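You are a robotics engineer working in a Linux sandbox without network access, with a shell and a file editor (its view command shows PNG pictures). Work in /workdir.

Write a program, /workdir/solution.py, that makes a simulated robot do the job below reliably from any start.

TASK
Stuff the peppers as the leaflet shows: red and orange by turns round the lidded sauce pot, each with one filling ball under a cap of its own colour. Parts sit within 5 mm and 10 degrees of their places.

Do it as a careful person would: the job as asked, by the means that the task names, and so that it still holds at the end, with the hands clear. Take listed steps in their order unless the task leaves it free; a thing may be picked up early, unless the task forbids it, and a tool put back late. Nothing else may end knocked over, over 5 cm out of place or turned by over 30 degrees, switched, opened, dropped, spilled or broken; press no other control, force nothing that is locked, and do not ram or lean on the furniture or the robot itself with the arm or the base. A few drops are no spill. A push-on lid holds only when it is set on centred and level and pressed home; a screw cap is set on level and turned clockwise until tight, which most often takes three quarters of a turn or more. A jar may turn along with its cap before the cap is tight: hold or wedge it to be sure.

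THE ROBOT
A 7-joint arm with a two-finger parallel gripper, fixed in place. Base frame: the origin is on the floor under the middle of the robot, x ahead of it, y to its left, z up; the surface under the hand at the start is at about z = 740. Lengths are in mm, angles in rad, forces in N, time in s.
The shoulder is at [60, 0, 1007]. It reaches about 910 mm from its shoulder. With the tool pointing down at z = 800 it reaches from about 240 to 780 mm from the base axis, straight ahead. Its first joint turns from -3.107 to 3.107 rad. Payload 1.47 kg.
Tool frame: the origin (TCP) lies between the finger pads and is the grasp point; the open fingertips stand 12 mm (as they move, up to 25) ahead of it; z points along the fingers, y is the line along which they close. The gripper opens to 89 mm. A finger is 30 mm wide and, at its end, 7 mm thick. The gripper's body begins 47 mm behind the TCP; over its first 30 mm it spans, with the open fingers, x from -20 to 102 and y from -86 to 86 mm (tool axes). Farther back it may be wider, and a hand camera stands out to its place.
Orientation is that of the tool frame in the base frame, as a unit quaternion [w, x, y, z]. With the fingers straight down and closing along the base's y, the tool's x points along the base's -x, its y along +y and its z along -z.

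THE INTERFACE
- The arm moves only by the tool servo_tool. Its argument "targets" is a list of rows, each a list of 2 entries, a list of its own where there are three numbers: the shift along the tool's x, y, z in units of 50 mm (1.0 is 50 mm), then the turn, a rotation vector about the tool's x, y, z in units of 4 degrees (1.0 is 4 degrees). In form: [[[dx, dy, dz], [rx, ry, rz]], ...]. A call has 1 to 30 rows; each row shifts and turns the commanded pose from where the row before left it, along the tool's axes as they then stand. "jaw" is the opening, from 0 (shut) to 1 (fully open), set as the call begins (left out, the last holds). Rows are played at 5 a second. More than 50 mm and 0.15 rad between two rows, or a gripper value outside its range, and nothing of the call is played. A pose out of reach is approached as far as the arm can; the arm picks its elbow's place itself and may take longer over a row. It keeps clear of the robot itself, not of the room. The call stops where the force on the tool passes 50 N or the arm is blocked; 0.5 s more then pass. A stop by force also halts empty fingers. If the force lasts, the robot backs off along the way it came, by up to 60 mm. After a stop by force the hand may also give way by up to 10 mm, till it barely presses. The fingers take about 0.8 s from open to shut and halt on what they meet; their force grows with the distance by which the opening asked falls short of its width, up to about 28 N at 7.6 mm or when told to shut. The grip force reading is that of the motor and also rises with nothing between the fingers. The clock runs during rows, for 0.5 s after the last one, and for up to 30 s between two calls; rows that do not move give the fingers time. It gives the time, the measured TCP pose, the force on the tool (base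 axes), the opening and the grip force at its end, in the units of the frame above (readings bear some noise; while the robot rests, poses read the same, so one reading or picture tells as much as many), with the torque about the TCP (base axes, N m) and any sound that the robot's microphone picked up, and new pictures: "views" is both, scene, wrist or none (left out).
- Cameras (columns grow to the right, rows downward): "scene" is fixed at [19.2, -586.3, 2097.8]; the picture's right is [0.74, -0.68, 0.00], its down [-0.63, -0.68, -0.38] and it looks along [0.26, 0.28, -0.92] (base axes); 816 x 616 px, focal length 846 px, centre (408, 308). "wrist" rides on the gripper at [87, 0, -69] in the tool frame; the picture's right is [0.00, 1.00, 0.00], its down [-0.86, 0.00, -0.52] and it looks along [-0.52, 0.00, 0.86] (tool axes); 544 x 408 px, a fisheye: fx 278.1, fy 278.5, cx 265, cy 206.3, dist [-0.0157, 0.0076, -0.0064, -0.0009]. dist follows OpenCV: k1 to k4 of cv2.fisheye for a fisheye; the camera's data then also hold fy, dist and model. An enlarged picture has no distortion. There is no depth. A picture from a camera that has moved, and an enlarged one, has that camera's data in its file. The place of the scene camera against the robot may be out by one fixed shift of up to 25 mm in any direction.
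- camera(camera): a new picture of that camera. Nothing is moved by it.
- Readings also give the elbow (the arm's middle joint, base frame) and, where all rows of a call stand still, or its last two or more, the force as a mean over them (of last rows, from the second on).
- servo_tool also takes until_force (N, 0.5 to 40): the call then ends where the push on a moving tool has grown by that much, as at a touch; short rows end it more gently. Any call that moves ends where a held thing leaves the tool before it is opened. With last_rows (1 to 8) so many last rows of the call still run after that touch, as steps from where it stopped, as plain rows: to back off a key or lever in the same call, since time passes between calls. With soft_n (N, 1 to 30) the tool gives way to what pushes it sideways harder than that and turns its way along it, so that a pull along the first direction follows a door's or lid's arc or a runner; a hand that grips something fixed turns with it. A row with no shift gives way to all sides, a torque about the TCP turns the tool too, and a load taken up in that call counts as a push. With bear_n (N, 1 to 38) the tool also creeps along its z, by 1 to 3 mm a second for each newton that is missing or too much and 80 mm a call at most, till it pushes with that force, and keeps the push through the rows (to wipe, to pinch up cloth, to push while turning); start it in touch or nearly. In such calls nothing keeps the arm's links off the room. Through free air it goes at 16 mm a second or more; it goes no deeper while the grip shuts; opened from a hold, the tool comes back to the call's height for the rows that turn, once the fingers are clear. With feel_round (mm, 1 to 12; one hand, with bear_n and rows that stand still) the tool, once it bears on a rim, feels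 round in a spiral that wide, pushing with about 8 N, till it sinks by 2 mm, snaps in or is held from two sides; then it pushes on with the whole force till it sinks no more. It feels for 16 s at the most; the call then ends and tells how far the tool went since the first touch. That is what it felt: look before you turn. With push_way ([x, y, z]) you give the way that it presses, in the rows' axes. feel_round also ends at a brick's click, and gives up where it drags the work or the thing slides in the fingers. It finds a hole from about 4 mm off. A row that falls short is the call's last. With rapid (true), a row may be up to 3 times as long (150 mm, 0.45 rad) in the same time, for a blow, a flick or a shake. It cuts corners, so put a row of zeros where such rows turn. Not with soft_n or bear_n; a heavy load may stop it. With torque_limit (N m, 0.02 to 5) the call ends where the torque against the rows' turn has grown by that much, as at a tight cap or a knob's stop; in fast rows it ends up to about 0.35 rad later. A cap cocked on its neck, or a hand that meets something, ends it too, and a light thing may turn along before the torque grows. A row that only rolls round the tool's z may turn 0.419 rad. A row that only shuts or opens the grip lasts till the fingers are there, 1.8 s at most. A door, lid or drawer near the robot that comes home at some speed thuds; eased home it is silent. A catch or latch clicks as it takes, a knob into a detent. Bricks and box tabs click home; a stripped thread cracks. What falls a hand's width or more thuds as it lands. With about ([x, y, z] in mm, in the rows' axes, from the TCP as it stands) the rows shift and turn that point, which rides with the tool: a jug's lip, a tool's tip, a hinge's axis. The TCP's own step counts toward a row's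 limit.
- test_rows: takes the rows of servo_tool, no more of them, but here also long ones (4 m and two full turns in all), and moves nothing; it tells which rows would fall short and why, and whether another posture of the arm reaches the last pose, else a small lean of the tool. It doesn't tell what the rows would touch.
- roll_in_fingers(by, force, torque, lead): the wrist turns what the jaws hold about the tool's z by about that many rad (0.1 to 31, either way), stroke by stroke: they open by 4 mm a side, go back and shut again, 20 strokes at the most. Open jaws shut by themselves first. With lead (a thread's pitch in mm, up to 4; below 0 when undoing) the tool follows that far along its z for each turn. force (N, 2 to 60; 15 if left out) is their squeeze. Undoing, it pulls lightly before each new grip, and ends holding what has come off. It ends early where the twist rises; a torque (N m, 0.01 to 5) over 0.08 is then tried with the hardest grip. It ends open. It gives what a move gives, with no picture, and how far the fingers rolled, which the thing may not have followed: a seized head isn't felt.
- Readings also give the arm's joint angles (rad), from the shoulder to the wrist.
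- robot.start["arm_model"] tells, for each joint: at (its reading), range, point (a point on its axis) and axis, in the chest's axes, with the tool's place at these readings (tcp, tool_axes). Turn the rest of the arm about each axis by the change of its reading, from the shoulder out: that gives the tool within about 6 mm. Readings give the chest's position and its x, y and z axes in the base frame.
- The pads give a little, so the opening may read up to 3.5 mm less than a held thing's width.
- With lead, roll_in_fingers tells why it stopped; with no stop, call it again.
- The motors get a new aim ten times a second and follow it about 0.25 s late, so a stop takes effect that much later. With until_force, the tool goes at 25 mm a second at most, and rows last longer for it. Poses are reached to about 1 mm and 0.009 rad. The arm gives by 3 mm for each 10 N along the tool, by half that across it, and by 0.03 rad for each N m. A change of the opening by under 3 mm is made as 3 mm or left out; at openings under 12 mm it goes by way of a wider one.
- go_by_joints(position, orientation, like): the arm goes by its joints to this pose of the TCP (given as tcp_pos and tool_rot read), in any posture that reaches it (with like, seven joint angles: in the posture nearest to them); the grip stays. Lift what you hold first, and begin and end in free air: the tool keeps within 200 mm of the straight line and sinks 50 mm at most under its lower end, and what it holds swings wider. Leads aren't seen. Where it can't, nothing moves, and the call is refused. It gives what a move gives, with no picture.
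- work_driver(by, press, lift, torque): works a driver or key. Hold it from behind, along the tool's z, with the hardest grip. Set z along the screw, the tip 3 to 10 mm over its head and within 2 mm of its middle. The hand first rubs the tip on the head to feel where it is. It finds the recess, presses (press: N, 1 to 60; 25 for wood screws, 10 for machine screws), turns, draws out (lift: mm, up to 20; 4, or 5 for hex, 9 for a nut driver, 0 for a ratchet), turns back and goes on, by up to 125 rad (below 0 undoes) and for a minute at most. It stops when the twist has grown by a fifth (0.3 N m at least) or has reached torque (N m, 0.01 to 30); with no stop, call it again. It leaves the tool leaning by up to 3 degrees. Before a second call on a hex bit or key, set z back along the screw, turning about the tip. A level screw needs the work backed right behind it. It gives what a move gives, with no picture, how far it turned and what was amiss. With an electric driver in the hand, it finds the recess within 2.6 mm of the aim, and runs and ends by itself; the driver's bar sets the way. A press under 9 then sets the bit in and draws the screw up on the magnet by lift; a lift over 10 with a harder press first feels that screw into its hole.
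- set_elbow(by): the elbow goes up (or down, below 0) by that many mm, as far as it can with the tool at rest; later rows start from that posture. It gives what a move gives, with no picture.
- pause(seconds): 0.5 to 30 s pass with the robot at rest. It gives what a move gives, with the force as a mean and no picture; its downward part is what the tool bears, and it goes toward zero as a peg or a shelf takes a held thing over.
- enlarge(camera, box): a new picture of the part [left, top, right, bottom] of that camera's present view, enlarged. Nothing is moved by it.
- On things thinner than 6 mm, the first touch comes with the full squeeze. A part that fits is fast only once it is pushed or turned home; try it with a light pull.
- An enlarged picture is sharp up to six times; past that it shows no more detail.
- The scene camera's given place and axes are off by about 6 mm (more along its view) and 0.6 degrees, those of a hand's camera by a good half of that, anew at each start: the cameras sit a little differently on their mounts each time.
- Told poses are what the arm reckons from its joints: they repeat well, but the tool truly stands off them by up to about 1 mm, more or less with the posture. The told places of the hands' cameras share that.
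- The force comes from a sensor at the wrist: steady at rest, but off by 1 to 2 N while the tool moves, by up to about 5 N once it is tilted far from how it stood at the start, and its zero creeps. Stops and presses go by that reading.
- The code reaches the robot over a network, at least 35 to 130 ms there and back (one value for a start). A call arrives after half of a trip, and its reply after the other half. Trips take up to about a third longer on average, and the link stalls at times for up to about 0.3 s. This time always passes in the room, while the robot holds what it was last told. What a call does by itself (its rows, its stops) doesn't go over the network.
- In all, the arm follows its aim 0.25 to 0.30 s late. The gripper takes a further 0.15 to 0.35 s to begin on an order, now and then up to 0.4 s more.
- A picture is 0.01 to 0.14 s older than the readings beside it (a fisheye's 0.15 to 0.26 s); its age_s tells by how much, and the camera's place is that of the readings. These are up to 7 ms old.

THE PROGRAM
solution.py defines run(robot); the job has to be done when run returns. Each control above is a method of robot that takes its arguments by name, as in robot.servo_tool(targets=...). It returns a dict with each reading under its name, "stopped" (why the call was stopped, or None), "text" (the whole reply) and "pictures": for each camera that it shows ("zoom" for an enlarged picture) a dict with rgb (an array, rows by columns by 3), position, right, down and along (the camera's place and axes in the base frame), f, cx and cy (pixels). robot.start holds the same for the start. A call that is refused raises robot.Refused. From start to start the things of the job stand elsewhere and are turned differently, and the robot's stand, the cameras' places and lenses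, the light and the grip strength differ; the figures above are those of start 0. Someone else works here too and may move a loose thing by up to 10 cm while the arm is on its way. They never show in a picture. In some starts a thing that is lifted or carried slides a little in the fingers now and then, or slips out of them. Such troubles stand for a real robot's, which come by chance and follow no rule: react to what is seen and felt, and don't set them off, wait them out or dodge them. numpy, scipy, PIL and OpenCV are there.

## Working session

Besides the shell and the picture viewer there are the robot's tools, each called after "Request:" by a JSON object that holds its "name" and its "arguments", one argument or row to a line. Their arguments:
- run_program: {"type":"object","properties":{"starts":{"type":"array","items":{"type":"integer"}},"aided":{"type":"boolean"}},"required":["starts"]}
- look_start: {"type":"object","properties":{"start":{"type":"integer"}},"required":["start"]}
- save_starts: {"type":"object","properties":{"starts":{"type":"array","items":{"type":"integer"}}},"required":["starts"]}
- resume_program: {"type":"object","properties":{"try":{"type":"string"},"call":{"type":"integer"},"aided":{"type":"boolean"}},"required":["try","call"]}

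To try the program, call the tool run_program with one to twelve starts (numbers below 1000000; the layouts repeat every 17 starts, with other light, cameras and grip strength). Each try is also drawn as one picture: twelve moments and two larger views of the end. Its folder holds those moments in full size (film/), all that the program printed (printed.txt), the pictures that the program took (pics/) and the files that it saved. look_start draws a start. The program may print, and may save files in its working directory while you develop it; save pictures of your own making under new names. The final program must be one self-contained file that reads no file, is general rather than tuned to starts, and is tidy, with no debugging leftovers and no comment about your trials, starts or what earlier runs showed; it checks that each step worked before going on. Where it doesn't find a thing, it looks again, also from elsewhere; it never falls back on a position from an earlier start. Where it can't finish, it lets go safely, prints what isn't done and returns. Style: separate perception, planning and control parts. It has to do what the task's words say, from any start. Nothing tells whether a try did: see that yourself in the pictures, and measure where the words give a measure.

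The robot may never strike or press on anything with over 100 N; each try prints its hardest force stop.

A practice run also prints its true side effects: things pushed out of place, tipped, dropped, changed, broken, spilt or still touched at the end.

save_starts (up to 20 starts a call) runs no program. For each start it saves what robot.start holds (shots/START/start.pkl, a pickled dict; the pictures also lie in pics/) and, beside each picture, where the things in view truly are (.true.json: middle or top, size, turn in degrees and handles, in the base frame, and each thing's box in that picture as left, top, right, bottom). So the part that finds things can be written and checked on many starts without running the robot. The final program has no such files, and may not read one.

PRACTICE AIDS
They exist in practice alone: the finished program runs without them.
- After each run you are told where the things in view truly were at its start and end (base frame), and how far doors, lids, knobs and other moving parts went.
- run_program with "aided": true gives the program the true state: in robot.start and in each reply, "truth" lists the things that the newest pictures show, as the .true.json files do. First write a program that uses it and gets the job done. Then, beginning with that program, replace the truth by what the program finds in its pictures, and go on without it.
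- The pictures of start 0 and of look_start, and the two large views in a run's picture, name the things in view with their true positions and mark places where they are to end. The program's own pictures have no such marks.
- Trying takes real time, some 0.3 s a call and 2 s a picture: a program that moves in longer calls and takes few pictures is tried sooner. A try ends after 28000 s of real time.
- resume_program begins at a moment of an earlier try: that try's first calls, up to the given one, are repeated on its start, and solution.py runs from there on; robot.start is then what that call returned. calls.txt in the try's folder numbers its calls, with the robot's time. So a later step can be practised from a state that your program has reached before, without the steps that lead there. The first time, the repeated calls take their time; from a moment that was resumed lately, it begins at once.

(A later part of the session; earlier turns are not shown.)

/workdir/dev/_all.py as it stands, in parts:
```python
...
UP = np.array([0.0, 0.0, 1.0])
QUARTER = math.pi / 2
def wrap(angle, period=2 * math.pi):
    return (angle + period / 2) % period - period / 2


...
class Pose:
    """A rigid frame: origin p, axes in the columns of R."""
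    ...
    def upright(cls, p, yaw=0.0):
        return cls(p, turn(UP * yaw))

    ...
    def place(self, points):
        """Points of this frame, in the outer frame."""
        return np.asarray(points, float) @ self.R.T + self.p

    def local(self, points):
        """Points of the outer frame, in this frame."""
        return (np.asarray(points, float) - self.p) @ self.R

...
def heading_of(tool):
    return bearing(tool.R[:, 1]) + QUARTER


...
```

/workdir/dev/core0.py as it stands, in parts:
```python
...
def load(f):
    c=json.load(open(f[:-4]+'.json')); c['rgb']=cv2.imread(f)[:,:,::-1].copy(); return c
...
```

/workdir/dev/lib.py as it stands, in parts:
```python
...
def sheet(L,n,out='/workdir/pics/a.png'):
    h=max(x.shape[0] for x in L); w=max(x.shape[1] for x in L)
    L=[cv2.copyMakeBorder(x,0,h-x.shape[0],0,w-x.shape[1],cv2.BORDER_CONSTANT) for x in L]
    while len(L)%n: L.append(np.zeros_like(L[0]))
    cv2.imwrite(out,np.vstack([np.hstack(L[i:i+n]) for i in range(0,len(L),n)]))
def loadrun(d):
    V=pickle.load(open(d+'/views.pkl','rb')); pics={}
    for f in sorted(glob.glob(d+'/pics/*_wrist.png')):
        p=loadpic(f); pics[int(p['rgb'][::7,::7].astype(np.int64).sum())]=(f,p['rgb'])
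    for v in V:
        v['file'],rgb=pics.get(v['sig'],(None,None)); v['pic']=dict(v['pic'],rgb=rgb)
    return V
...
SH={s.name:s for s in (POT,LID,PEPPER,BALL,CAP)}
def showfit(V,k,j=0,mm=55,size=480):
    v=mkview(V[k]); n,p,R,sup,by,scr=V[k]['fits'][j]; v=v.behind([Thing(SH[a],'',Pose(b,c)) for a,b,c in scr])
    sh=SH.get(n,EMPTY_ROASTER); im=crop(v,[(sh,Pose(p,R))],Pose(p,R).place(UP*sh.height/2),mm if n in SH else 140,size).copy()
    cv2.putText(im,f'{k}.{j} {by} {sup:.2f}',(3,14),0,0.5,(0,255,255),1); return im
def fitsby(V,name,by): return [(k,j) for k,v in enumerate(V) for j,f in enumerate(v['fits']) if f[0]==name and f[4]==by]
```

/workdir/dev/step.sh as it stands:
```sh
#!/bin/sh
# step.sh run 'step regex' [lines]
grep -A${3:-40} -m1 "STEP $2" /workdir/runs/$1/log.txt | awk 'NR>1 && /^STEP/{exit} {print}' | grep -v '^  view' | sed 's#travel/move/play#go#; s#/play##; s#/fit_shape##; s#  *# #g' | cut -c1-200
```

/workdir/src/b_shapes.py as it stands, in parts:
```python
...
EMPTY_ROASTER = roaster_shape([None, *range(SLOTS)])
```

```bash
cd /workdir; ls runs/013_start7; cat > /tmp/t19.py <<'E'
# true slides of held parts
exec(open('/workdir/dev/lib.py').read())
for run in sys.argv[1:]:
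  V=pickle.load(open(run+'/views.pkl','rb')); t0=None; print(run)
  for k,vv in enumerate(V):
    by=vv['by'][1]
    if by not in('pick_up','check_grip'): continue
    key=[b for a,b in {'pepper':'hollow','cap':'cap','ball':'ball','pot':'pot','lid':'lid'}.items() if a in vv['step']][0]
    tool=Pose(vv['p'],vv['R']); T=[t for t in vv['truth'] or [] if 'centre' in t and np.linalg.norm(tool.local(t['centre']))<55 and key in t['name'] and (key!='pot' or 'lid' not in t['name'])]
    t=(tool.local(T[0]['centre']),T[0]['yaw']-np.degrees(heading_of(tool)),T[0].get('tilt') or 0) if T else None
    if by=='pick_up': t0=t
    elif t and t0:
        if np.abs(t[0]-t0[0]).max()>1.7 or abs(wrap(t[1]-t0[1],90))>2.5 or abs(t[2]-t0[2])>2: print('  ',k,vv['step'],(t[0]-t0[0]).round(1),f'yaw {wrap(t[1]-t0[1],90):.0f} tilt {t[2]} from {t0[2]}, tool tilt {180-np.degrees(tool.tilt):.0f}'); t0=t
E
python /tmp/t19.py runs/013_start*; dev/step.sh 013_start7 'sauce pot' 150 | grep -v "pick_up sauce"
```

```text
calls.txt
film
film.png
log.txt
pics
printed.txt
solution.py
views.pkl
runs/013_start1
   41 red pepper in place 3 [0.7 0.3 4.9] yaw 1 tilt 1 from 0, tool tilt 0
   78 orange pepper in place 6 [ 0.7 -0.2 -0.5] yaw 5 tilt 1 from 0, tool tilt 0
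   85 filling ball in place 1 [-0.2  0.1 -4.4] yaw -0 tilt 1 from 0, tool tilt 0
   106 filling ball in place 4 [-0.   0.8 -5.5] yaw -0 tilt 0 from 0, tool tilt 0
runs/013_start2
   27 red pepper in place 1 [0.5 0.3 0.4] yaw 3 tilt 1 from 0, tool tilt 0
   122 red cap in place 1 [ 0.6 -0.2  9.3] yaw 1 tilt 0 from 0, tool tilt 0
   157 orange cap in place 6 [ 0.  -0.1  2. ] yaw 3 tilt 0 from 0, tool tilt 0
runs/013_start3
runs/013_start4
runs/013_start5
   43 red pepper in place 3 [1.7 0.6 0.2] yaw 0 tilt 0 from 0, tool tilt 0
   109 filling ball in place 6 [-0.5  0.2 -2.1] yaw -1 tilt 0 from 0, tool tilt 0
   116 red cap in place 1 [-0.4 -0.4  1.9] yaw 3 tilt 0 from 0, tool tilt 0
   130 red cap in place 3 [-0.5  0.6  0.5] yaw 5 tilt 0 from 0, tool tilt 0
runs/013_start6
runs/013_start7
   47 red pepper in place 1 [1.4 0.2 0.1] yaw 4 tilt 0 from 0, tool tilt 0
   68 orange pepper in place 4 [ 0.5  0.8 -0.3] yaw 3 tilt 0 from 0, tool tilt 0
   76 red pepper in place 5 [-0.4  0.9  8. ] yaw -0 tilt 0 from 0, tool tilt 0
   131 red cap in place 1 [ 0.1 -0.4  0.9] yaw -4 tilt 1 from 0, tool tilt 0
runs/013_start8
STEP sauce pot in the middle
 t=48 go [727. 181.6 914.4] tilt 20 j7 0.1 open 69.9 g 0.1 F [-0.1, -0.3, 0.3] 
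 t=51 go [778.3 193.5 843.7] tilt 16 j7 0.1 open 69.9 g 0.0 F [0.0, -0.2, 0.1] 
 fit_on_floor sauce pot [783. 195.7 744. ] yaw -16 tilt 0.0 sup 0.69/100 tool [-23. -0.4 97.1] 
 fit_on_floor sauce pot [780.5 195.2 740. ] yaw -8 tilt 0.0 sup 0.53/99 tool [-26.6 -0.7 100.3] 
 t=54 pick_up/feel [777.1 194.4 805.2] tilt 16 j7 0.1 open 69.9 g 0.0 F [0.0, -0.1, -0.2] 
 t=56 pick_up/set_jaws [777.1 194.1 806.3] tilt 16 j7 0.1 open 56.1 g 23.6 F [0.0, -1.7, 0.6] 
!! Setback it isn't seen between the fingers
 t=58 do/set_jaws [777.3 194.1 805.4] tilt 16 j7 0.1 open 69.5 g 0.1 F [-0.2, 0.1, 0.1] 
 t=60 go [727.7 181. 913.6] tilt 20 j7 0.1 open 69.5 g 0.0 F [-0.5, -0.2, 0.2] 
 t=62 go [777.6 194.6 843.6] tilt 16 j7 0.1 open 69.5 g 0.1 F [-0.5, -0.2, 0.0] 
 fit_on_floor sauce pot [782.5 196.7 744. ] yaw -19 tilt 0.0 sup 0.92/99 tool [-22.4 -0.4 97.2] 
 fit_on_floor sauce pot [779.9 195.8 740. ] yaw -9 tilt 0.0 sup 0.54/99 tool [-26.2 -0.2 100.3] 
 t=65 pick_up/feel [776.8 195.4 804.8] tilt 16 j7 0.1 open 69.5 g 0.0 F [0.0, 0.1, -0.4] 
 t=67 pick_up/set_jaws [776.9 195.1 806. ] tilt 16 j7 0.1 open 56.1 g 24.9 F [0.3, -1.3, 0.6] 
!! Setback it isn't seen between the fingers
 t=69 do/set_jaws [776.5 195.4 805.4] tilt 16 j7 0.1 open 69.5 g 0.1 F [-0.1, 0.0, -0.2] 
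 t=71 go [727.1 181.5 913.3] tilt 20 j7 0.1 open 69.5 g 0.0 F [-0.5, -0.4, -0.1] 
 t=74 go [777.5 195.6 844.6] tilt 16 j7 0.1 open 69.5 g 0.1 F [-0.1, -0.1, -0.2] 
 fit_on_floor sauce pot [782.8 197.9 744. ] yaw -7 tilt 0.0 sup 0.00/99 tool [-22.8 -0.9 98.1] 
 fit_on_floor sauce pot [782.8 197.9 740. ] yaw -7 tilt 0.0 sup 0.00/99 tool [-24. -0.9 102. ] 
!! Setback it isn't where it was a moment ago
 t=75 do/set_jaws [777.4 195.7 844.6] tilt 16 j7 0.1 open 69.5 g 0.1 F [-0.3, 0.0, -0.2] 
 t=77 go [727.9 183. 913.3] tilt 20 j7 0.1 open 69.5 g 0.1 F [0.0, 0.0, -0.2] 
 t=79 go [690.8 143.1 914.7] tilt 20 j7 0.1 open 69.5 g 0.1 F [-0.1, 0.0, -0.2] 
 t=82 go [743.9 157.3 842.8] tilt 8 j7 0.1 open 69.5 g 0.0 F [0.1, -0.1, -0.2] 
 fit_on_floor sauce pot [746.1 157.2 744. ] yaw -16 tilt 0.0 sup 0.73/100 tool [-11.8 0.4 98.1] 
 fit_on_floor sauce pot [742.8 156.3 740. ] yaw -7 tilt 0.0 sup 0.56/100 tool [-15.8 0.5 101.6] 
 t=84 pick_up/feel [743. 155.7 803.3] tilt 8 j7 0.1 open 69.5 g 0.0 F [-0.3, 0.0, 0.1] 
 t=86 pick_up/set_jaws [743.2 155.3 803.6] tilt 8 j7 0.1 open 55.6 g 25.1 F [-0.1, -1.2, 0.6] 
 t=89 go [743.1 155.8 914.5] tilt 8 j7 0.0 open 46.4 g 0.0 F [-0.2, -0.1, -0.2] stopped in row 6: the held thing left the tool; the commanded pose is 
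!! Lost it slipped out of the fingers
 t=90 go [687.1 142.6 974.8] tilt 20 j7 0.0 open 88.4 g 0.1 F [-0.2, -0.2, 0.1] 
 t=93 go [770. 130.3 962.1] tilt 18 j7 1.1 open 88.4 g 0.0 F [-0.2, -0.2, -0.3] 
 t=97 go [755.7 190.1 962.6] tilt 18 j7 -1.0 open 88.4 g 0.1 F [0.0, 0.3, 0.1] 
 t=102 go [184.5 558.8 982.1] tilt 14 j7 0.2 open 88.4 g 0.1 F [0.1, -0.1, 0.0] 
 t=105 go [289.1 460.9 979.2] tilt 14 j7 -0.0 open 88.4 g 0.0 F [-0.1, -0.2, 0.0] 
 t=109 go [640.1 145.2 978.2] tilt 14 j7 0.1 open 88.4 g 0.0 F [-0.3, 0.1, 0.4] 
 t=112 go [750.7 49.5 978.8] tilt 14 j7 0.1 open 88.4 g 0.1 F [-0.3, -0.1, -0.1] 
SURVEY mount [-3.7 -0.9 -1.4] [-0.07, 0.42, 0.09] roaster [488.1 322.1 740. ] -42.4
 [('ocap', [333, 505]), ('ocap', [201, 602]), ('fil', [678, 133]), ('fil', [783, 18]), ('rcap', [268, 553]), ('rcap', [248, 666]), ('lid', [856, 115]), ('rcap', [380, 569]), ('opep', [286, 441]), ('fi
 t=115 go [689. 145.8 913.5] tilt 20 j7 0.1 open 69.5 g 0.0 F [0.0, -0.2, 0.2] 
 t=118 go [744. 157.3 843. ] tilt 8 j7 0.1 open 69.5 g 0.1 F [0.0, 0.0, 0.2] 
 fit_on_floor sauce pot [746.2 158. 744. ] yaw -20 tilt 0.0 sup 0.99/100 tool [-11.6 -0.4 98.3] 
 fit_on_floor sauce pot [742.8 157.5 740. ] yaw -9 tilt 0.0 sup 0.54/100 tool [-15.6 -0.7 101.8] 
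 t=121 pick_up/feel [743.9 157. 804.3] tilt 8 j7 0.1 open 69.5 g 0.0 F [0.0, -0.2, 0.0] 
 t=123 pick_up/set_jaws [744. 156.7 804.6] tilt 8 j7 0.1 open 55.2 g 22.8 F [0.3, -1.3, 0.7] 
 t=128 go [459. 300.1 941.8] tilt 8 j7 0.1 open 55.2 g 22.6 F [0.1, -0.1, -1.6] 
 check/fit_held sauce pot [462.1 303.3 883.3] yaw 3 tilt 0.2 sup 1.00/100 tool [-3.9 -0.8 58.5] 
 check_seat roaster [488.2 322. 740. ] yaw -42 tilt 0.0 sup 1.00/288 tool [ 7.9 -1.1 204.9] | err [0.2 2. 0.5] yaw -0 tilt 0
 t=131 go [487.5 320.9 846.8] tilt 8 j7 0.2 open 55.2 g 23.5 F [-0.3, 0.2, -1.8] 
 check/fit_held sauce pot [490.6 323.9 788.2] yaw 3 tilt 0.1 sup 1.00/100 tool [-4. -0.8 58.6] 
 check_seat roaster [489.4 322.6 740. ] yaw -42 tilt 0.0 sup 0.93/211 tool [-12.4 -0.6 106.1] | err [1.4 2.6 0.5] yaw -0 tilt 0
 t=132 set_down/move [488.8 320.4 846.9] tilt 8 j7 0.2 open 55.2 g 23.5 F [-0.2, 0.0, -1.7] 
 t=135 set_down/feel [488.5 321.1 805.7] tilt 8 j7 0.3 open 55.2 g 23.4 F [-0.2, -0.2, 0.3] stopped in row 14: the force on the tool changed by as much as was ask 
 t=137 set_down/set_jaws [488.5 321.1 805.7] tilt 8 j7 0.3 open 66.8 g 0.1 F [-0.2, 0.1, 0.2] 
 t=139 go [459.8 300.3 940.4] tilt 8 j7 0.1 open 66.8 g 0.1 F [0.3, -0.5, 0.1] 
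 check_placed/fit_any_yaw sauce pot [489.6 322.8 745. ] yaw -50 tilt 0.0 sup 1.00/83 tool [ 9.1 -1.1 198.7] 
```

```bash
cd /workdir && for r in runs/013_start*; do echo $r; grep -B3 '^!!' $r/log.txt | grep -E 'check_placed/|fit_on_floor.*744|!!' | sed 's#/fit_shape##; s#/fit_any_yaw##; s#tool \[[^]]*\]##; s#  *# #g' | cut -c1-150; grep -m1 SURVEY $r/log.txt; done; cat > /tmp/t20.py <<'E'
exec(open('/workdir/dev/lib.py').read())
V=loadrun('runs/013_start7'); ims=[]
for k,j in fitsby(V,'sauce pot','fit_on_floor')[::2][:3]: ims.append(showfit(V,k,j))
for k,j in [x for x in fitsby(V,'sauce pot','pick_up') if x[1]==0][:3]: ims.append(showfit(V,k,j))
sheet(ims,3)
E
python /tmp/t20.py
```

```text
runs/013_start1
 check_placed cap [439.3 404.1 804. ] yaw 41 tilt 0.0 sup 0.70/96 | err [ 2.3 -0.9 -0. ] yaw -6 tilt 0
!! Setback it doesn't sit true
 check_placed cap [404.2 247.2 804. ] yaw -32 tilt 0.0 sup 0.66/96 | err [ 1.2 1.2 -0. ] yaw 2 tilt 0
!! Setback it doesn't sit true
SURVEY mount [ 1.9 -0.1  3.8] [-0.57, 0.53, -0.28] roaster [421.7 328.  740. ] -41.4
runs/013_start2
 check_placed pepper [426.6 394.7 745. ] yaw -38 tilt 0.0 sup 0.75/144 | err [ 0.6 -1.3 -0. ] yaw -1 tilt 0
!! Setback it doesn't sit true
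 fit_on_floor pepper [ 19.4 489.8 744. ] yaw 57 tilt 0.0 sup 0.08/144 
!! Setback it isn't where it was a moment ago
 fit_on_floor filling ball [716.5 21.2 744. ] yaw -1 tilt 0.0 sup 0.53/72 
!! Setback it isn't where it was a moment ago
SURVEY mount [ 1.2 -3.6  5.9] [-0.51, 0.32, 0.21] roaster [411.7 317.3 740. ] -39.1
runs/013_start3
 fit_on_floor cap [313.5 526.9 744. ] yaw 29 tilt 0.0 sup 0.70/96 | err [2.5 1.9 0. ] yaw 0 tilt 0
!! Setback it isn't where it was a moment ago
SURVEY mount [-1.3 -4.6  6.9] [-0.45, 0.7, -0.43] roaster [451.8 353.1 740. ] -44.4
runs/013_start4
 fit_on_floor pepper [158.5 493.3 744. ] yaw -21 tilt 0.0 sup 0.00/144 
!! Setback it isn't where it was a moment ago
SURVEY mount [-0.3 -0.9  4.5] [0.03, 0.37, 0.16] roaster [411.6 306.6 740. ] -41.9
runs/013_start5
 fit_on_floor pepper [411.6 284.6 744. ] yaw 24 tilt 0.0 sup 0.00/144 
!! Setback it isn't where it was a moment ago
 check_placed cap [558.4 22.2 803.9] yaw -79 tilt 0.0 sup 0.67/96 | err [ 1.4 -2.8 -0.1] yaw 0 tilt 0
!! Setback it doesn't sit true
SURVEY mount [-3.4  0.3  2.7] [-0.48, 0.28, -0.23] roaster [491.  -20.9 740. ] -85.6
runs/013_start6
 fit_on_floor pepper [411.9 289. 744. ] yaw 114 tilt 0.0 sup 0.07/144 | err [12.9 31. -0. ] yaw -3 tilt 0
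!! Setback it isn't where it was a moment ago
 check_placed cap [520.3 -53.8 804. ] yaw -74 tilt 0.0 sup 0.49/96 
!! Setback it doesn't sit true
SURVEY mount [-0.4  4.4 -3.9] [-0.05, 0.19, -0.14] roaster [447.5 -18.4 740. ] -85.5
runs/013_start7
!! Setback it isn't seen between the fingers
!! Setback it isn't seen between the fingers
 fit_on_floor sauce pot [782.8 197.9 744. ] yaw -7 tilt 0.0 sup 0.00/99 
!! Setback it isn't where it was a moment ago
!! Lost it slipped out of the fingers
 check_placed cap [470.1 244.5 804. ] yaw 130 tilt 0.0 sup 0.49/96 | err [1.1 3.5 0. ] yaw -5 tilt 0
!! Setback it doesn't sit true
SURVEY mount [-3.7 -0.9 -1.4] [-0.07, 0.42, 0.09] roaster [488.1 322.1 740. ] -42.4
runs/013_start8
SURVEY mount [-1.7  0.6  9. ] [-0.63, 0.42, -0.07] roaster [429.8  34.3 740. ] -86.2
```

View /workdir/pics/a.png

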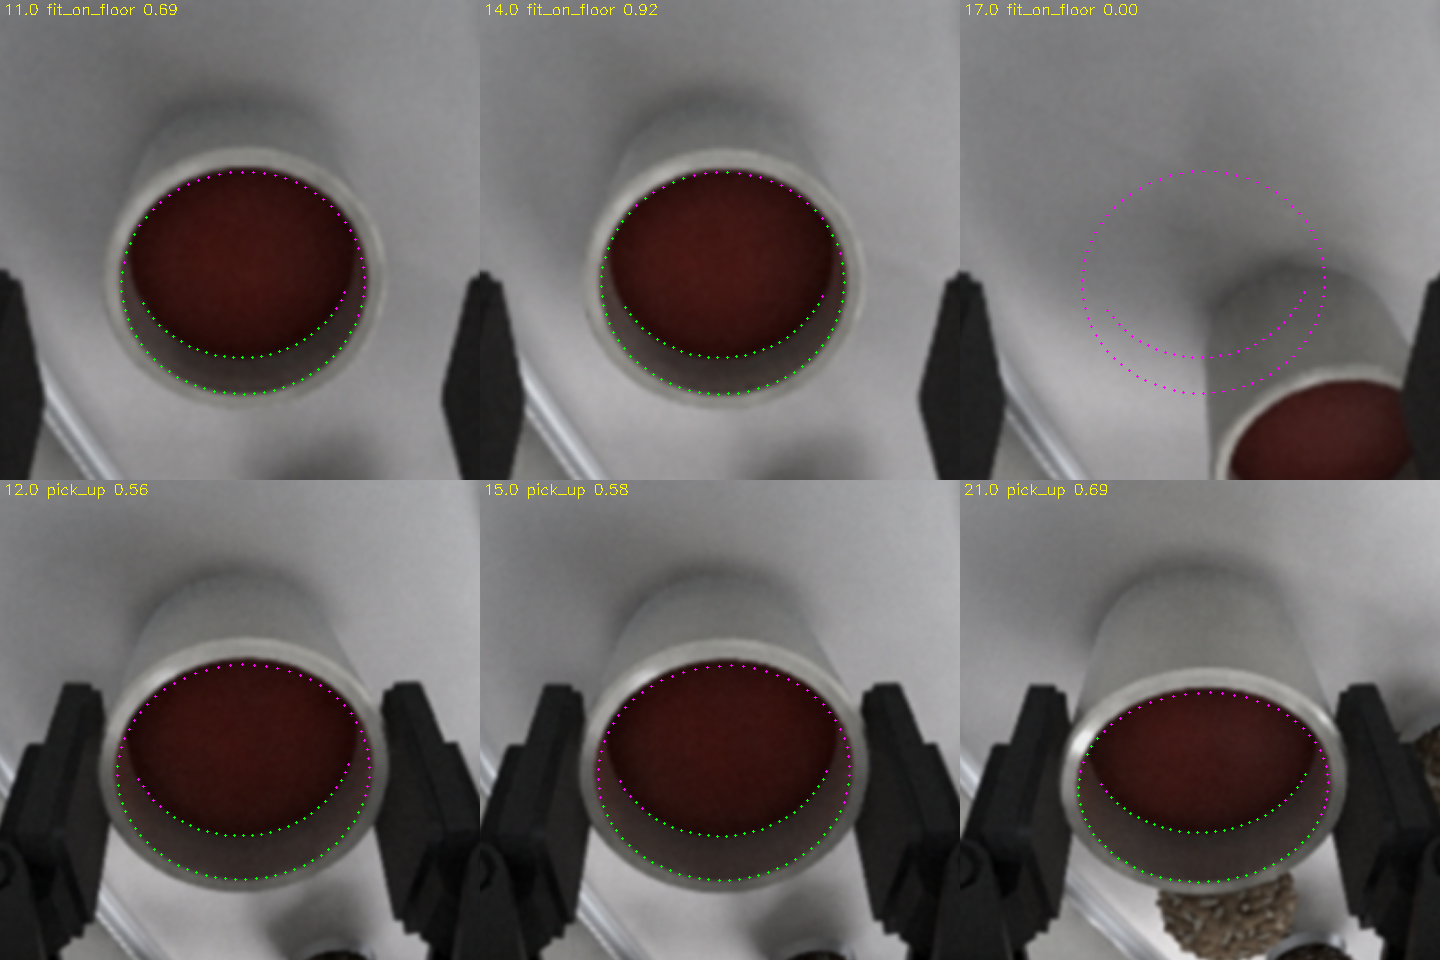

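```bash
cd /workdir && cat > dev/stats.py <<'E'
exec(open('/workdir/dev/lib.py').read())
import collections
key={'pepper':'hollow','cap':'cap','filling ball':'ball','sauce pot':'pot','lid':'lid','roaster':'roaster'}
S=collections.defaultdict(list)
for run in sys.argv[1:]:
  V=pickle.load(open(run+'/views.pkl','rb'))
  for k,vv in enumerate(V):
    tool=Pose(vv['p'],vv['R'])
    for j,(n,p,R,sup,by,scr) in enumerate(vv['fits']):
        if by=='pick_up' and j or (by=='fit_on_floor' and p[2]<742): continue
        if by=='find_upright': by+='/'+vv['by'][2]
        if by=='check_seat': by+='/near' if np.linalg.norm(tool.local(p))<150 else '/far'
        P=Pose(p,R); m=P.place(UP*SH.get(n,EMPTY_ROASTER).height/2)
        T=[t for t in vv['truth'] or [] if key[n] in t['name'] and 'centre' in t and (n!='sauce pot' or 'lid' not in t['name']) and np.linalg.norm(m-t['centre'])<12]
        if not T or sup<0.2: continue
        e=Pose.upright((0,0,0),heading_of(tool)).local(m-T[0]['centre'])
        S[n,by].append([*e,np.degrees(wrap(P.yaw-np.radians(T[0]['yaw']),QUARTER if n!='roaster' else np.pi/3)) if n in('cap','pepper','roaster') else 0,sup])
np.set_printoptions(precision=1)
for k in sorted(S):
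    a=np.array(S[k]); print(f'{k[0][:7]:7} {k[1]:24} n={len(a):3} mean {a[:,:4].mean(0)} sd {a[:,:4].std(0)} max {np.abs(a[:,:4]).max(0)} sup {a[:,4].min():.2f}/{np.median(a[:,4]):.2f}')
E
python dev/stats.py runs/013_start*; cat > /tmp/t20.py <<'E'
exec(open('/workdir/dev/lib.py').read())
V=loadrun('runs/013_start6'); ims=[]
for k,j in fitsby(V,'cap','check_placed')[:4]: ims.append(showfit(V,k,j,45,400))
for k,j in fitsby(V,'cap','fit_on_floor')[::2][:4]: ims.append(showfit(V,k,j,45,400))
for k,j in [x for x in fitsby(V,'cap','find_upright') if V[x[0]]['by'][2]=='find_part' and 'cap' in V[x[0]]['step']][:4]: ims.append(showfit(V,k,j,45,400))
sheet(ims,4)
E
python /tmp/t20.py
```

```text
cap     check                    n= 89 mean [ 1.1 -0.3 -0.3 -0.3] sd [1.3 1.1 1.1 1.5] max [8.6 2.6 5.6 4.9] sup 0.54/0.74
cap     check_placed             n= 44 mean [ 0.7 -0.1 -0.  -0. ] sd [1.1 1.2 0.  2.2] max [3.  3.1 0.1 6.9] sup 0.49/0.69
cap     find_upright/find_part   n=229 mean [ 0.3 -0.5  0.   0. ] sd [1.  1.2 0.  1.2] max [2.9 4.5 0.  8.9] sup 0.61/0.83
cap     find_upright/survey      n= 92 mean [ 0.3 -0.3  0.  -0. ] sd [1.  1.2 0.  1.2] max [3.7 3.2 0.  5.1] sup 0.62/0.90
cap     fit_on_floor             n= 45 mean [ 0.7 -0.5 -0.  -0.3] sd [0.9 1.1 0.  1.1] max [3.1 2.8 0.1 2.8] sup 0.56/0.77
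cap     pick_up                  n= 44 mean [ 0.8 -0.3 -0.  -0.3] sd [1.1 1.2 0.  1. ] max [2.8 2.5 0.1 2.8] sup 0.45/0.69
filling find_upright/find_part   n=172 mean [0.8 0.2 0.  0. ] sd [1.  1.3 0.  0. ] max [3.5 3.  0.  0. ] sup 0.81/0.99
filling find_upright/survey      n= 80 mean [ 0.7 -0.1 -0.   0. ] sd [0.8 1.3 0.  0. ] max [3.6 2.6 0.  0. ] sup 0.82/0.97
filling fit_on_floor             n= 40 mean [0.4 0.2 0.  0. ] sd [1.1 1.1 0.  0. ] max [2.3 2.7 0.  0. ] sup 0.89/0.99
filling pick_up                  n= 41 mean [1.2 0.1 0.6 0. ] sd [1.2 1.1 0.5 0. ] max [3.5 3.  1.  0. ] sup 0.65/0.82
pepper  check                    n= 82 mean [ 1.6 -0.2  0.2 -0.3] sd [1.3 1.  0.5 1.8] max [4.1 2.2 1.4 4.1] sup 0.51/0.78
pepper  check_placed             n= 41 mean [-0.  -0.1 -0.   0.2] sd [1.1 1.1 0.  1.1] max [2.3 2.6 0.1 2.9] sup 0.62/0.81
pepper  check_seat/far           n= 84 mean [ 0.4 -0.1 -0.   0.3] sd [1.  1.  0.  1.1] max [2.6 2.8 0.1 2.9] sup 0.65/0.81
pepper  check_seat/near          n= 85 mean [ 0.3 -0.5 -0.   0.3] sd [1.3 1.2 0.  1.1] max [3.1 4.4 0.1 2.9] sup 0.35/0.67
pepper  find_upright/find_part   n=151 mean [ 0.2 -0.6 -0.  -0.3] sd [1.2 1.  0.  2.7] max [ 2.8  3.2  0.  15.2] sup 0.56/0.77
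pepper  find_upright/survey      n=109 mean [ 0.4 -1.  -0.2  0.5] sd [1.  1.4 0.4 5.4] max [ 2.1  5.5  1.  29.4] sup 0.55/0.80
pepper  fit_on_floor             n= 41 mean [ 0.7 -0.4 -0.  -0.2] sd [1.1 0.9 0.  1.8] max [3.5 3.  0.  4.8] sup 0.62/0.73
pepper  pick_up                  n= 41 mean [ 1.1 -0.4 -0.  -0. ] sd [1.2 1.2 0.  1.6] max [3.6 3.4 0.  3.8] sup 0.47/0.55
roaster check_seat/far           n= 57 mean [ 0.2 -0.1  0.5  0.1] sd [1.  1.3 0.  0.4] max [2.3 3.1 0.5 0.7] sup 0.82/0.98
roaster check_seat/near          n= 57 mean [ 0.7 -0.3  0.5  0.1] sd [1.1 1.2 0.  0.4] max [3.  3.2 0.5 0.7] sup 0.48/0.93
roaster find_and_measure_roaster n=  8 mean [3.3 2.9 0.5 0. ] sd [2.7 3.4 0.  0.4] max [6.3 7.8 0.5 0.6] sup 0.76/0.87
```

View /workdir/pics/a.png

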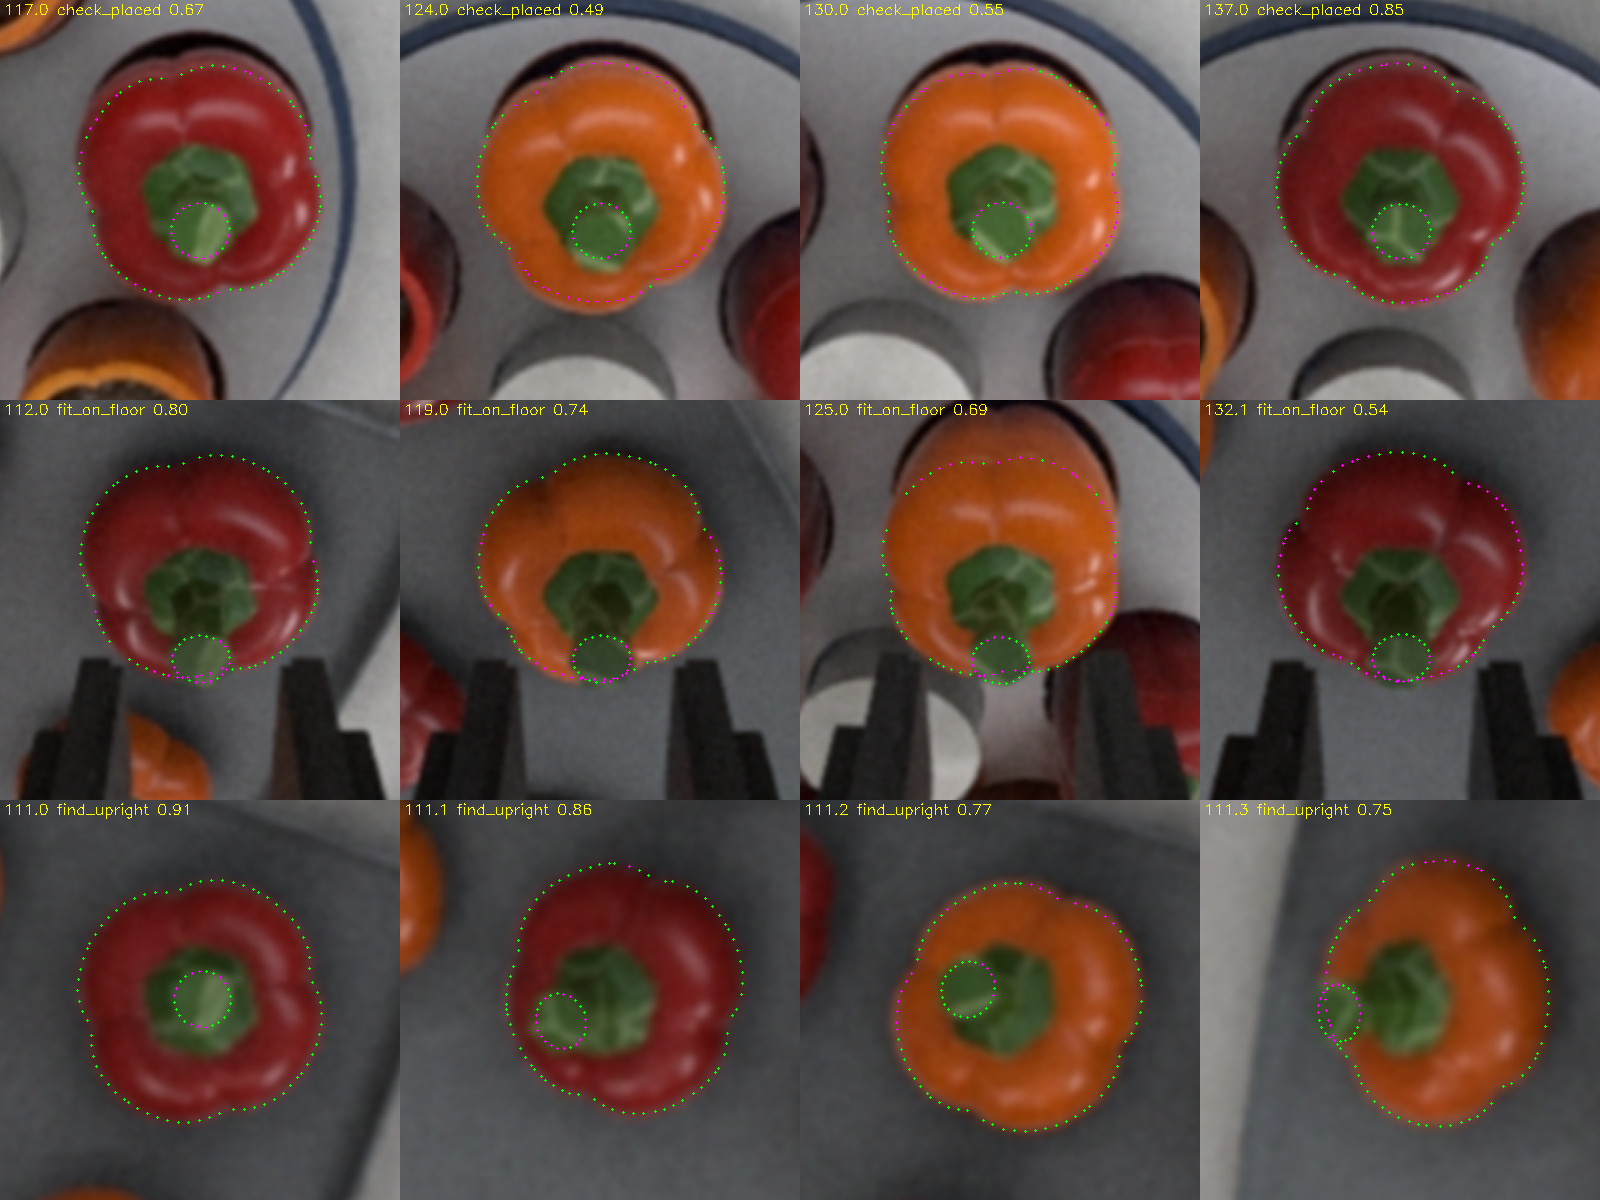

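```bash
cd /workdir && cat > dev/touch.py <<'E'
import sys,re
for run in sys.argv[1:]:
    out=[]; step=''
    for l in open(run+'/log.txt'):
        if l.startswith('STEP'): w=l.split(); step=[x for x in('pot','lid','pepper','ball','cap') if x in l][0][:3]; out.append('|'+step if not any(o=='|'+step for o in out) else ',')
        m=re.match(r'\s+t=\d+ (pick_up|set_down)/feel\S* \[(.*?)\].*F \[(.*?)\] (.*)',l)
        if m:
            z=float(m[2].split()[2]); F=[float(x) for x in m[3].split(',')]
            if m[1]=='pick_up': z0=z; out.append('P!' if 'stopped' in m[4] else '')
            else: out.append(f"{z-z0:.0f}"+('' if 'stopped' in m[4] else '?')+' ')
    print(run[5:],''.join(out))
E
python dev/touch.py runs/013_start*; grep -h "check/fit_held cap" runs/013_start2/log.txt | head -4 | cut -c1-170; grep -h "check/fit_held pepper" runs/013_start7/log.txt | sed -n 9,10p | cut -c1-170;  grep -h "check/fit_held pepper" runs/013_start1/log.txt | sed -n 5,6p | cut -c1-170; grep -B12 -A3 "left the tool" runs/013_start7/calls.txt | cut -c1-250 | tail -8
```

```text
013_start1 |pot1 |lid51 |pep2 ,2 ,7 ,2 ,2 ,2 |bal54 ,55 ,54 ,54 ,53 ,54 |cap60 ,60 ,60 0 ,60 ,60 ,60 0 
013_start2 |pot1 |lid51 |pep2 ,2 ,2 1 ,2 ,1 ,2 |bal54 ,55 ,55 ,54 ,54 ,55 |cap70 ,60 ,60 ,67 ,60 ,62 
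013_start3 |pot1 |lid51 |pep2 ,2 ,3 ,2 ,2 ,2 |bal54 ,54 ,55 ,54 ,54 ,54 |cap60 ,60 ,60 ,60 ,60 ,60 
013_start4 |pot2 |lid50 |pep2 ,2 ,2 ,2 ,2 ,2 |bal55 ,54 ,54 ,53 ,55 ,54 |cap60 ,60 ,60 ,60 ,60 ,60 
013_start5 |pot2 |lid53 52 51 |pep2 ,2 ,2 ,2 ,2 ,2 |bal54 ,53 ,53 ,54 ,54 ,54 |cap62 ,60 ,60 0 ,60 ,60 ,60 
013_start6 |pot1 |lid51 |pep2 ,2 ,2 ,3 ,2 ,2 |bal54 ,55 ,54 ,54 ,53 ,54 |cap60 ,60 0 ,60 ,60 ,60 ,60 60 
013_start7 |pot1 |lid51 |pep3 ,2 ,2 ,2 ,10 ,1 |bal55 ,55 ,55 ,54 ,55 ,55 |cap62 ,61 ,61 ,60 ,61 ,62 -0 
013_start8 |pot2 |lid51 |pep2 ,2 ,2 ,2 ,2 ,2 |bal53 ,54 ,54 ,53 ,54 ,53 |cap60 ,60 ,60 ,60 ,60 ,61 
    check/fit_held cap [446.  240.2 866.8] yaw -36 tilt 0.3 sup 0.70/80 tool [-0.9 -0.2 61.8] | err [-0.9 -0.9 -2.2] yaw -4 tilt 0
    check/fit_held cap [474.9 264.2 821.1] yaw -36 tilt 0.3 sup 0.70/77 tool [-0.9 -0.2 60.5] | err [-1.2 -0.9 -0.9] yaw -3 tilt 0
    check/fit_held cap [455.3 339.4 881.1] yaw -37 tilt 0.2 sup 0.69/71 tool [ 1.9 -0.2 49.7] | err [1.4 0.4 1.1] yaw -0 tilt 0
    check/fit_held cap [488.6 345.3 820.7] yaw -37 tilt 0.3 sup 0.76/71 tool [ 1.5 -0.1 50.6] | err [0.5 0.2 0.7] yaw -0 tilt 0
    check/fit_held pepper [383.1 279.5 881.1] yaw -132 tilt 0.3 sup 0.66/144 tool [ 0.5  0.4 61.9] | err [2.  2.5 0.1] yaw -2 tilt 0
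    check/fit_held pepper [409.4 298.4 778.4] yaw -133 tilt 0.2 sup 0.71/144 tool [ 0.7  0.3 69.3] | err [2.5 2.3 0.4] yaw -2 tilt 0
    check/fit_held pepper [438.9 372.1 874.3] yaw 48 tilt 0.1 sup 0.90/144 tool [-0.1  0.1 67.3] | err [-0.1  1.1  0.3] yaw 2 tilt 1
    check/fit_held pepper [436.9 408.5 786.5] yaw 49 tilt 0.0 sup 0.90/144 tool [-0.1  0.1 67.3] | err [ 0.9  1.5 -0.5] yaw 2 tilt 1
```

```bash
cd /workdir && dev/step.sh 013_start2 'orange cap in place 4' 60 | grep -v "pick_up cap" | tail -14;  dev/step.sh 013_start5 'lid' 80 | grep -v "pick_up lid" | tail -24; dev/step.sh 013_start6 'orange cap in place 6' 60 | grep -v "pick_up cap" | tail -18
```

```text
 fit_on_floor cap [230.3 626.6 744. ] yaw 47 tilt 0.0 sup 0.70/96 tool [-0.4 0.5 91. ] 
 fit_on_floor cap [229.8 625.5 740. ] yaw 47 tilt 0.0 sup 0.45/96 tool [-1.6 0.8 95. ] 
 t=577 pick_up/feel [230. 626.9 794.4] tilt 0 j7 0.7 open 26.0 g 0.0 F [-0.2, 0.2, -0.3] 
 t=579 pick_up/set_jaws [230.2 627. 794.5] tilt 0 j7 0.7 open 10.8 g 14.8 F [-0.3, 0.2, -0.2] 
 t=584 go [329.2 338.8 932.4] tilt 0 j7 -0.1 open 10.8 g 14.3 F [-0.1, 0.2, -0.4] 
 check/fit_held cap [328.9 338.3 881.9] yaw 51 tilt 0.5 sup 0.73/71 tool [-0.3 0.1 50.5] 
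 check_seat pepper [347.7 366.6 745. ] yaw -39 tilt 0.0 sup 0.68/144 tool [ 34.5 -0.3 187.2] | err [-0.3 -1.4 -0. ] yaw 1 tilt 0
 t=587 go [347.3 367.3 869.7] tilt 0 j7 0.0 open 10.8 g 14.8 F [-0.1, 0.2, -0.4] 
 check/fit_held cap [346.9 367.2 812.6] yaw 51 tilt 0.0 sup 0.72/75 tool [-0.3 0.1 57.1] 
 check_seat pepper [346.4 366.4 745. ] yaw -39 tilt 0.0 sup 0.63/38 tool [ -1.1 0.7 124.7] | err [-1.6 -1.5 -0. ] yaw 1 tilt 0
 t=590 set_down/feel [347.7 366.7 861.6] tilt 0 j7 0.0 open 10.8 g 14.9 F [-0.4, 0.2, 0.3] stopped in row 8: the force on the tool changed by as much as was aske 
 t=592 set_down/set_jaws [347.7 366.7 861.6] tilt 0 j7 0.0 open 22.8 g 0.0 F [-0.4, 0.1, -0.3] 
 t=593 go [326.2 337.7 936.5] tilt 1 j7 -0.1 open 22.8 g 0.0 F [-0.3, 0.1, -0.2] 
 check_placed/fit_any_yaw cap [347.2 365.9 804. ] yaw -36 tilt 0.0 sup 0.65/96 tool [ 35. 2.8 132.6] 
 fit_on_floor lid [ 579.2 -380.1 740. ] yaw 5 tilt 0.0 sup 0.67/122 tool [-2.9 0.8 82.6] 
 t=82 pick_up/feel [ 580.5 -381.5 785.5] tilt 0 j7 -0.1 open 31.9 g 0.1 F [-0.3, 0.1, 0.4] 
 t=84 pick_up/set_jaws [ 580.6 -381.4 785.6] tilt 0 j7 -0.1 open 18.0 g 15.4 F [-0.4, 0.2, 0.4] 
 t=90 go [453. -22.6 922.2] tilt 0 j7 -0.1 open 18.0 g 15.6 F [-0.3, 0.4, 0.0] 
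 check/fit_held lid [454. -23. 881.7] yaw 64 tilt 0.2 sup 0.81/99 tool [ 0.8 0.4 40.5] 
 check_seat sauce pot [490. -21.8 745. ] yaw -86 tilt 0.0 sup 0.95/93 tool [ 36.3 0.4 177.4] 
 t=92 go [489.2 -21.1 851.5] tilt 0 j7 -0.1 open 18.0 g 15.7 F [-0.4, 0.3, -0.1] 
 check/fit_held lid [488.1 -21.6 811.7] yaw 64 tilt 7.4 sup 0.85/97 tool [-1.1 0.5 39.8] 
 check_seat sauce pot [490.3 -21.9 745. ] yaw -86 tilt 0.0 sup 1.00/19 tool [ 1.1 0.8 106.5] 
 t=94 set_down/move [486.5 -22.1 849.7] tilt 7 j7 -0.1 open 18.0 g 15.6 F [-0.3, 0.0, -0.3] 
 t=96 set_down/feel [486.2 -21. 838.4] tilt 7 j7 -0.1 open 18.0 g 15.2 F [-0.4, -0.2, -0.2] stopped in row 6: the force on the tool changed by as much as was aske 
 t=97 set_down/move [485.7 -20.8 850.8] tilt 7 j7 -0.1 open 18.0 g 15.7 F [-0.2, 0.1, 0.0] 
 t=100 go [486. -21.9 849.3] tilt 7 j7 -0.1 open 18.0 g 15.1 F [0.1, 0.2, -0.1] 
 check/fit_held lid [490. -22.2 809.6] yaw 64 tilt 0.1 sup 0.81/97 tool [-1.1 0.5 39.8] 
 check_seat sauce pot [490. -21.8 745. ] yaw -86 tilt 0.0 sup 0.00/0 tool [ -9.5 0.2 104. ] 
 t=102 set_down/feel [487. -21.3 837. ] tilt 7 j7 -0.1 open 18.0 g 15.5 F [-0.3, -0.1, 1.1] stopped in row 7: the force on the tool changed by as much as was aske 
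 t=103 set_down/move [486.2 -21.4 849.6] tilt 7 j7 -0.1 open 18.0 g 15.4 F [-0.1, 0.0, -0.1] 
 t=106 go [486.3 -21.8 849.6] tilt 7 j7 -0.1 open 18.0 g 15.6 F [-0.3, 0.3, -0.1] 
 check/fit_held lid [490.3 -22.1 809.9] yaw 64 tilt 0.1 sup 0.80/97 tool [-1.1 0.5 39.8] 
 check_seat sauce pot [490. -21.8 745. ] yaw -86 tilt 0.0 sup 0.00/0 tool [ -9.9 0.3 104.2] 
 t=108 set_down/feel [486.5 -21. 836.6] tilt 7 j7 -0.1 open 18.0 g 15.5 F [-0.1, 0.1, 1.3] stopped in row 7: the force on the tool changed by as much as was aske 
 t=110 set_down/set_jaws [485.8 -21.1 837. ] tilt 7 j7 -0.1 open 28.8 g 0.0 F [-0.1, -0.1, 0.6] 
 t=112 go [450.9 -23.2 919.5] tilt 8 j7 -0.1 open 28.8 g 0.0 F [-0.1, 0.3, 0.5] 
 check_placed/fit_any_yaw lid [488.3 -22.2 794. ] yaw -99 tilt 0.0 sup 0.78/144 tool [ 20.3 0.4 129.4] 
 t=664 pick_up/set_jaws [496.2 208.6 795. ] tilt 0 j7 0.1 open 10.8 g 20.7 F [0.4, 0.3, 0.4] 
 t=669 go [349.3 -43.6 931.6] tilt 0 j7 0.3 open 10.8 g 21.1 F [-0.1, 0.1, -0.1] 
 check/fit_held cap [350. -43.1 883.7] yaw -86 tilt 0.1 sup 0.82/67 tool [ 0.2 -0.8 47.9] | err [ 1. -0. 2.7] yaw 1 tilt 0
 check_seat pepper [378.5 -63. 745. ] yaw -86 tilt 0.0 sup 0.70/144 tool [ 34.7 -1.4 186.7] | err [ 0.5 2. -0. ] yaw 1 tilt 0
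 t=672 go [378. -62.9 867.3] tilt 0 j7 0.4 open 10.8 g 21.0 F [0.3, 0.3, -0.1] 
 check/fit_held cap [378.6 -62.3 817.9] yaw -87 tilt 0.1 sup 0.75/67 tool [ 0.2 -0.8 49.4] | err [0.6 0.7 1.9] yaw 0 tilt 0
 check_seat pepper [378.1 -64.2 745. ] yaw -86 tilt 0.0 sup 0.75/53 tool [ 1. 0.9 122.3] | err [ 0.1 0.8 -0. ] yaw 1 tilt 0
 t=673 set_down/move [376.9 -65.1 868.5] tilt 0 j7 0.3 open 10.8 g 21.1 F [0.0, 0.0, -0.4] 
 t=675 set_down/feel [377.8 -65.3 855. ] tilt 0 j7 0.3 open 10.8 g 21.4 F [0.4, 0.2, 1.0] stopped in row 6: the force on the tool changed by as much as was aske 
 t=676 set_down/move [377.3 -64.9 867.8] tilt 0 j7 0.3 open 10.8 g 21.2 F [0.2, 0.3, -0.1] 
 t=679 go [377.7 -64.7 867.4] tilt 0 j7 0.3 open 10.8 g 21.2 F [0.2, 0.4, 0.0] 
 check/fit_held cap [378.3 -64.1 818. ] yaw -86 tilt 0.1 sup 0.84/67 tool [ 0.2 -0.8 49.4] | err [ 1.3 -0.1 2. ] yaw 1 tilt 0
 check_seat pepper [378.1 -64.5 745. ] yaw -86 tilt 0.0 sup 0.71/52 tool [ 0.5 -0.5 122.4] | err [ 0.1 0.5 -0. ] yaw 1 tilt 0
 t=681 set_down/feel [378.1 -64.7 854.6] tilt 0 j7 0.4 open 10.8 g 21.3 F [0.1, 0.4, 2.7] stopped in row 8: the force on the tool changed by as much as was aske 
 t=683 set_down/set_jaws [377.4 -65.7 854. ] tilt 0 j7 0.4 open 22.8 g 0.1 F [0.4, 0.4, 0.1] 
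 t=685 go [349.1 -43.6 927.8] tilt 0 j7 0.4 open 22.8 g 0.1 F [0.5, -0.1, 0.1] 
 check_placed/fit_any_yaw cap [377.1 -63.2 804. ] yaw -85 tilt 0.0 sup 0.74/96 tool [ 33.8 -0.4 123.9] | err [-0.9 1.8 -0. ] yaw 2 tilt 0
 t=688 go [389.4 -16.4 975.2] tilt 20 j7 -0.1 open 22.8 g 0.2 F [0.3, 0.0, 0.1] 
```

```bash
cd /workdir && cat > /tmp/t20.py <<'E'
exec(open('/workdir/dev/lib.py').read())
V=loadrun('runs/013_start5'); ims=[]
for k,j in [x for x in fitsby(V,'lid','pick_up') if x[1]==0]+fitsby(V,'lid','check'): ims.append(showfit(V,k,j,45,500))
for k,j in fitsby(V,'lid','check_placed'): ims.append(showfit(V,k,j,45,500))
sheet(ims,3)
E
python /tmp/t20.py
```

```text
(no output)
```

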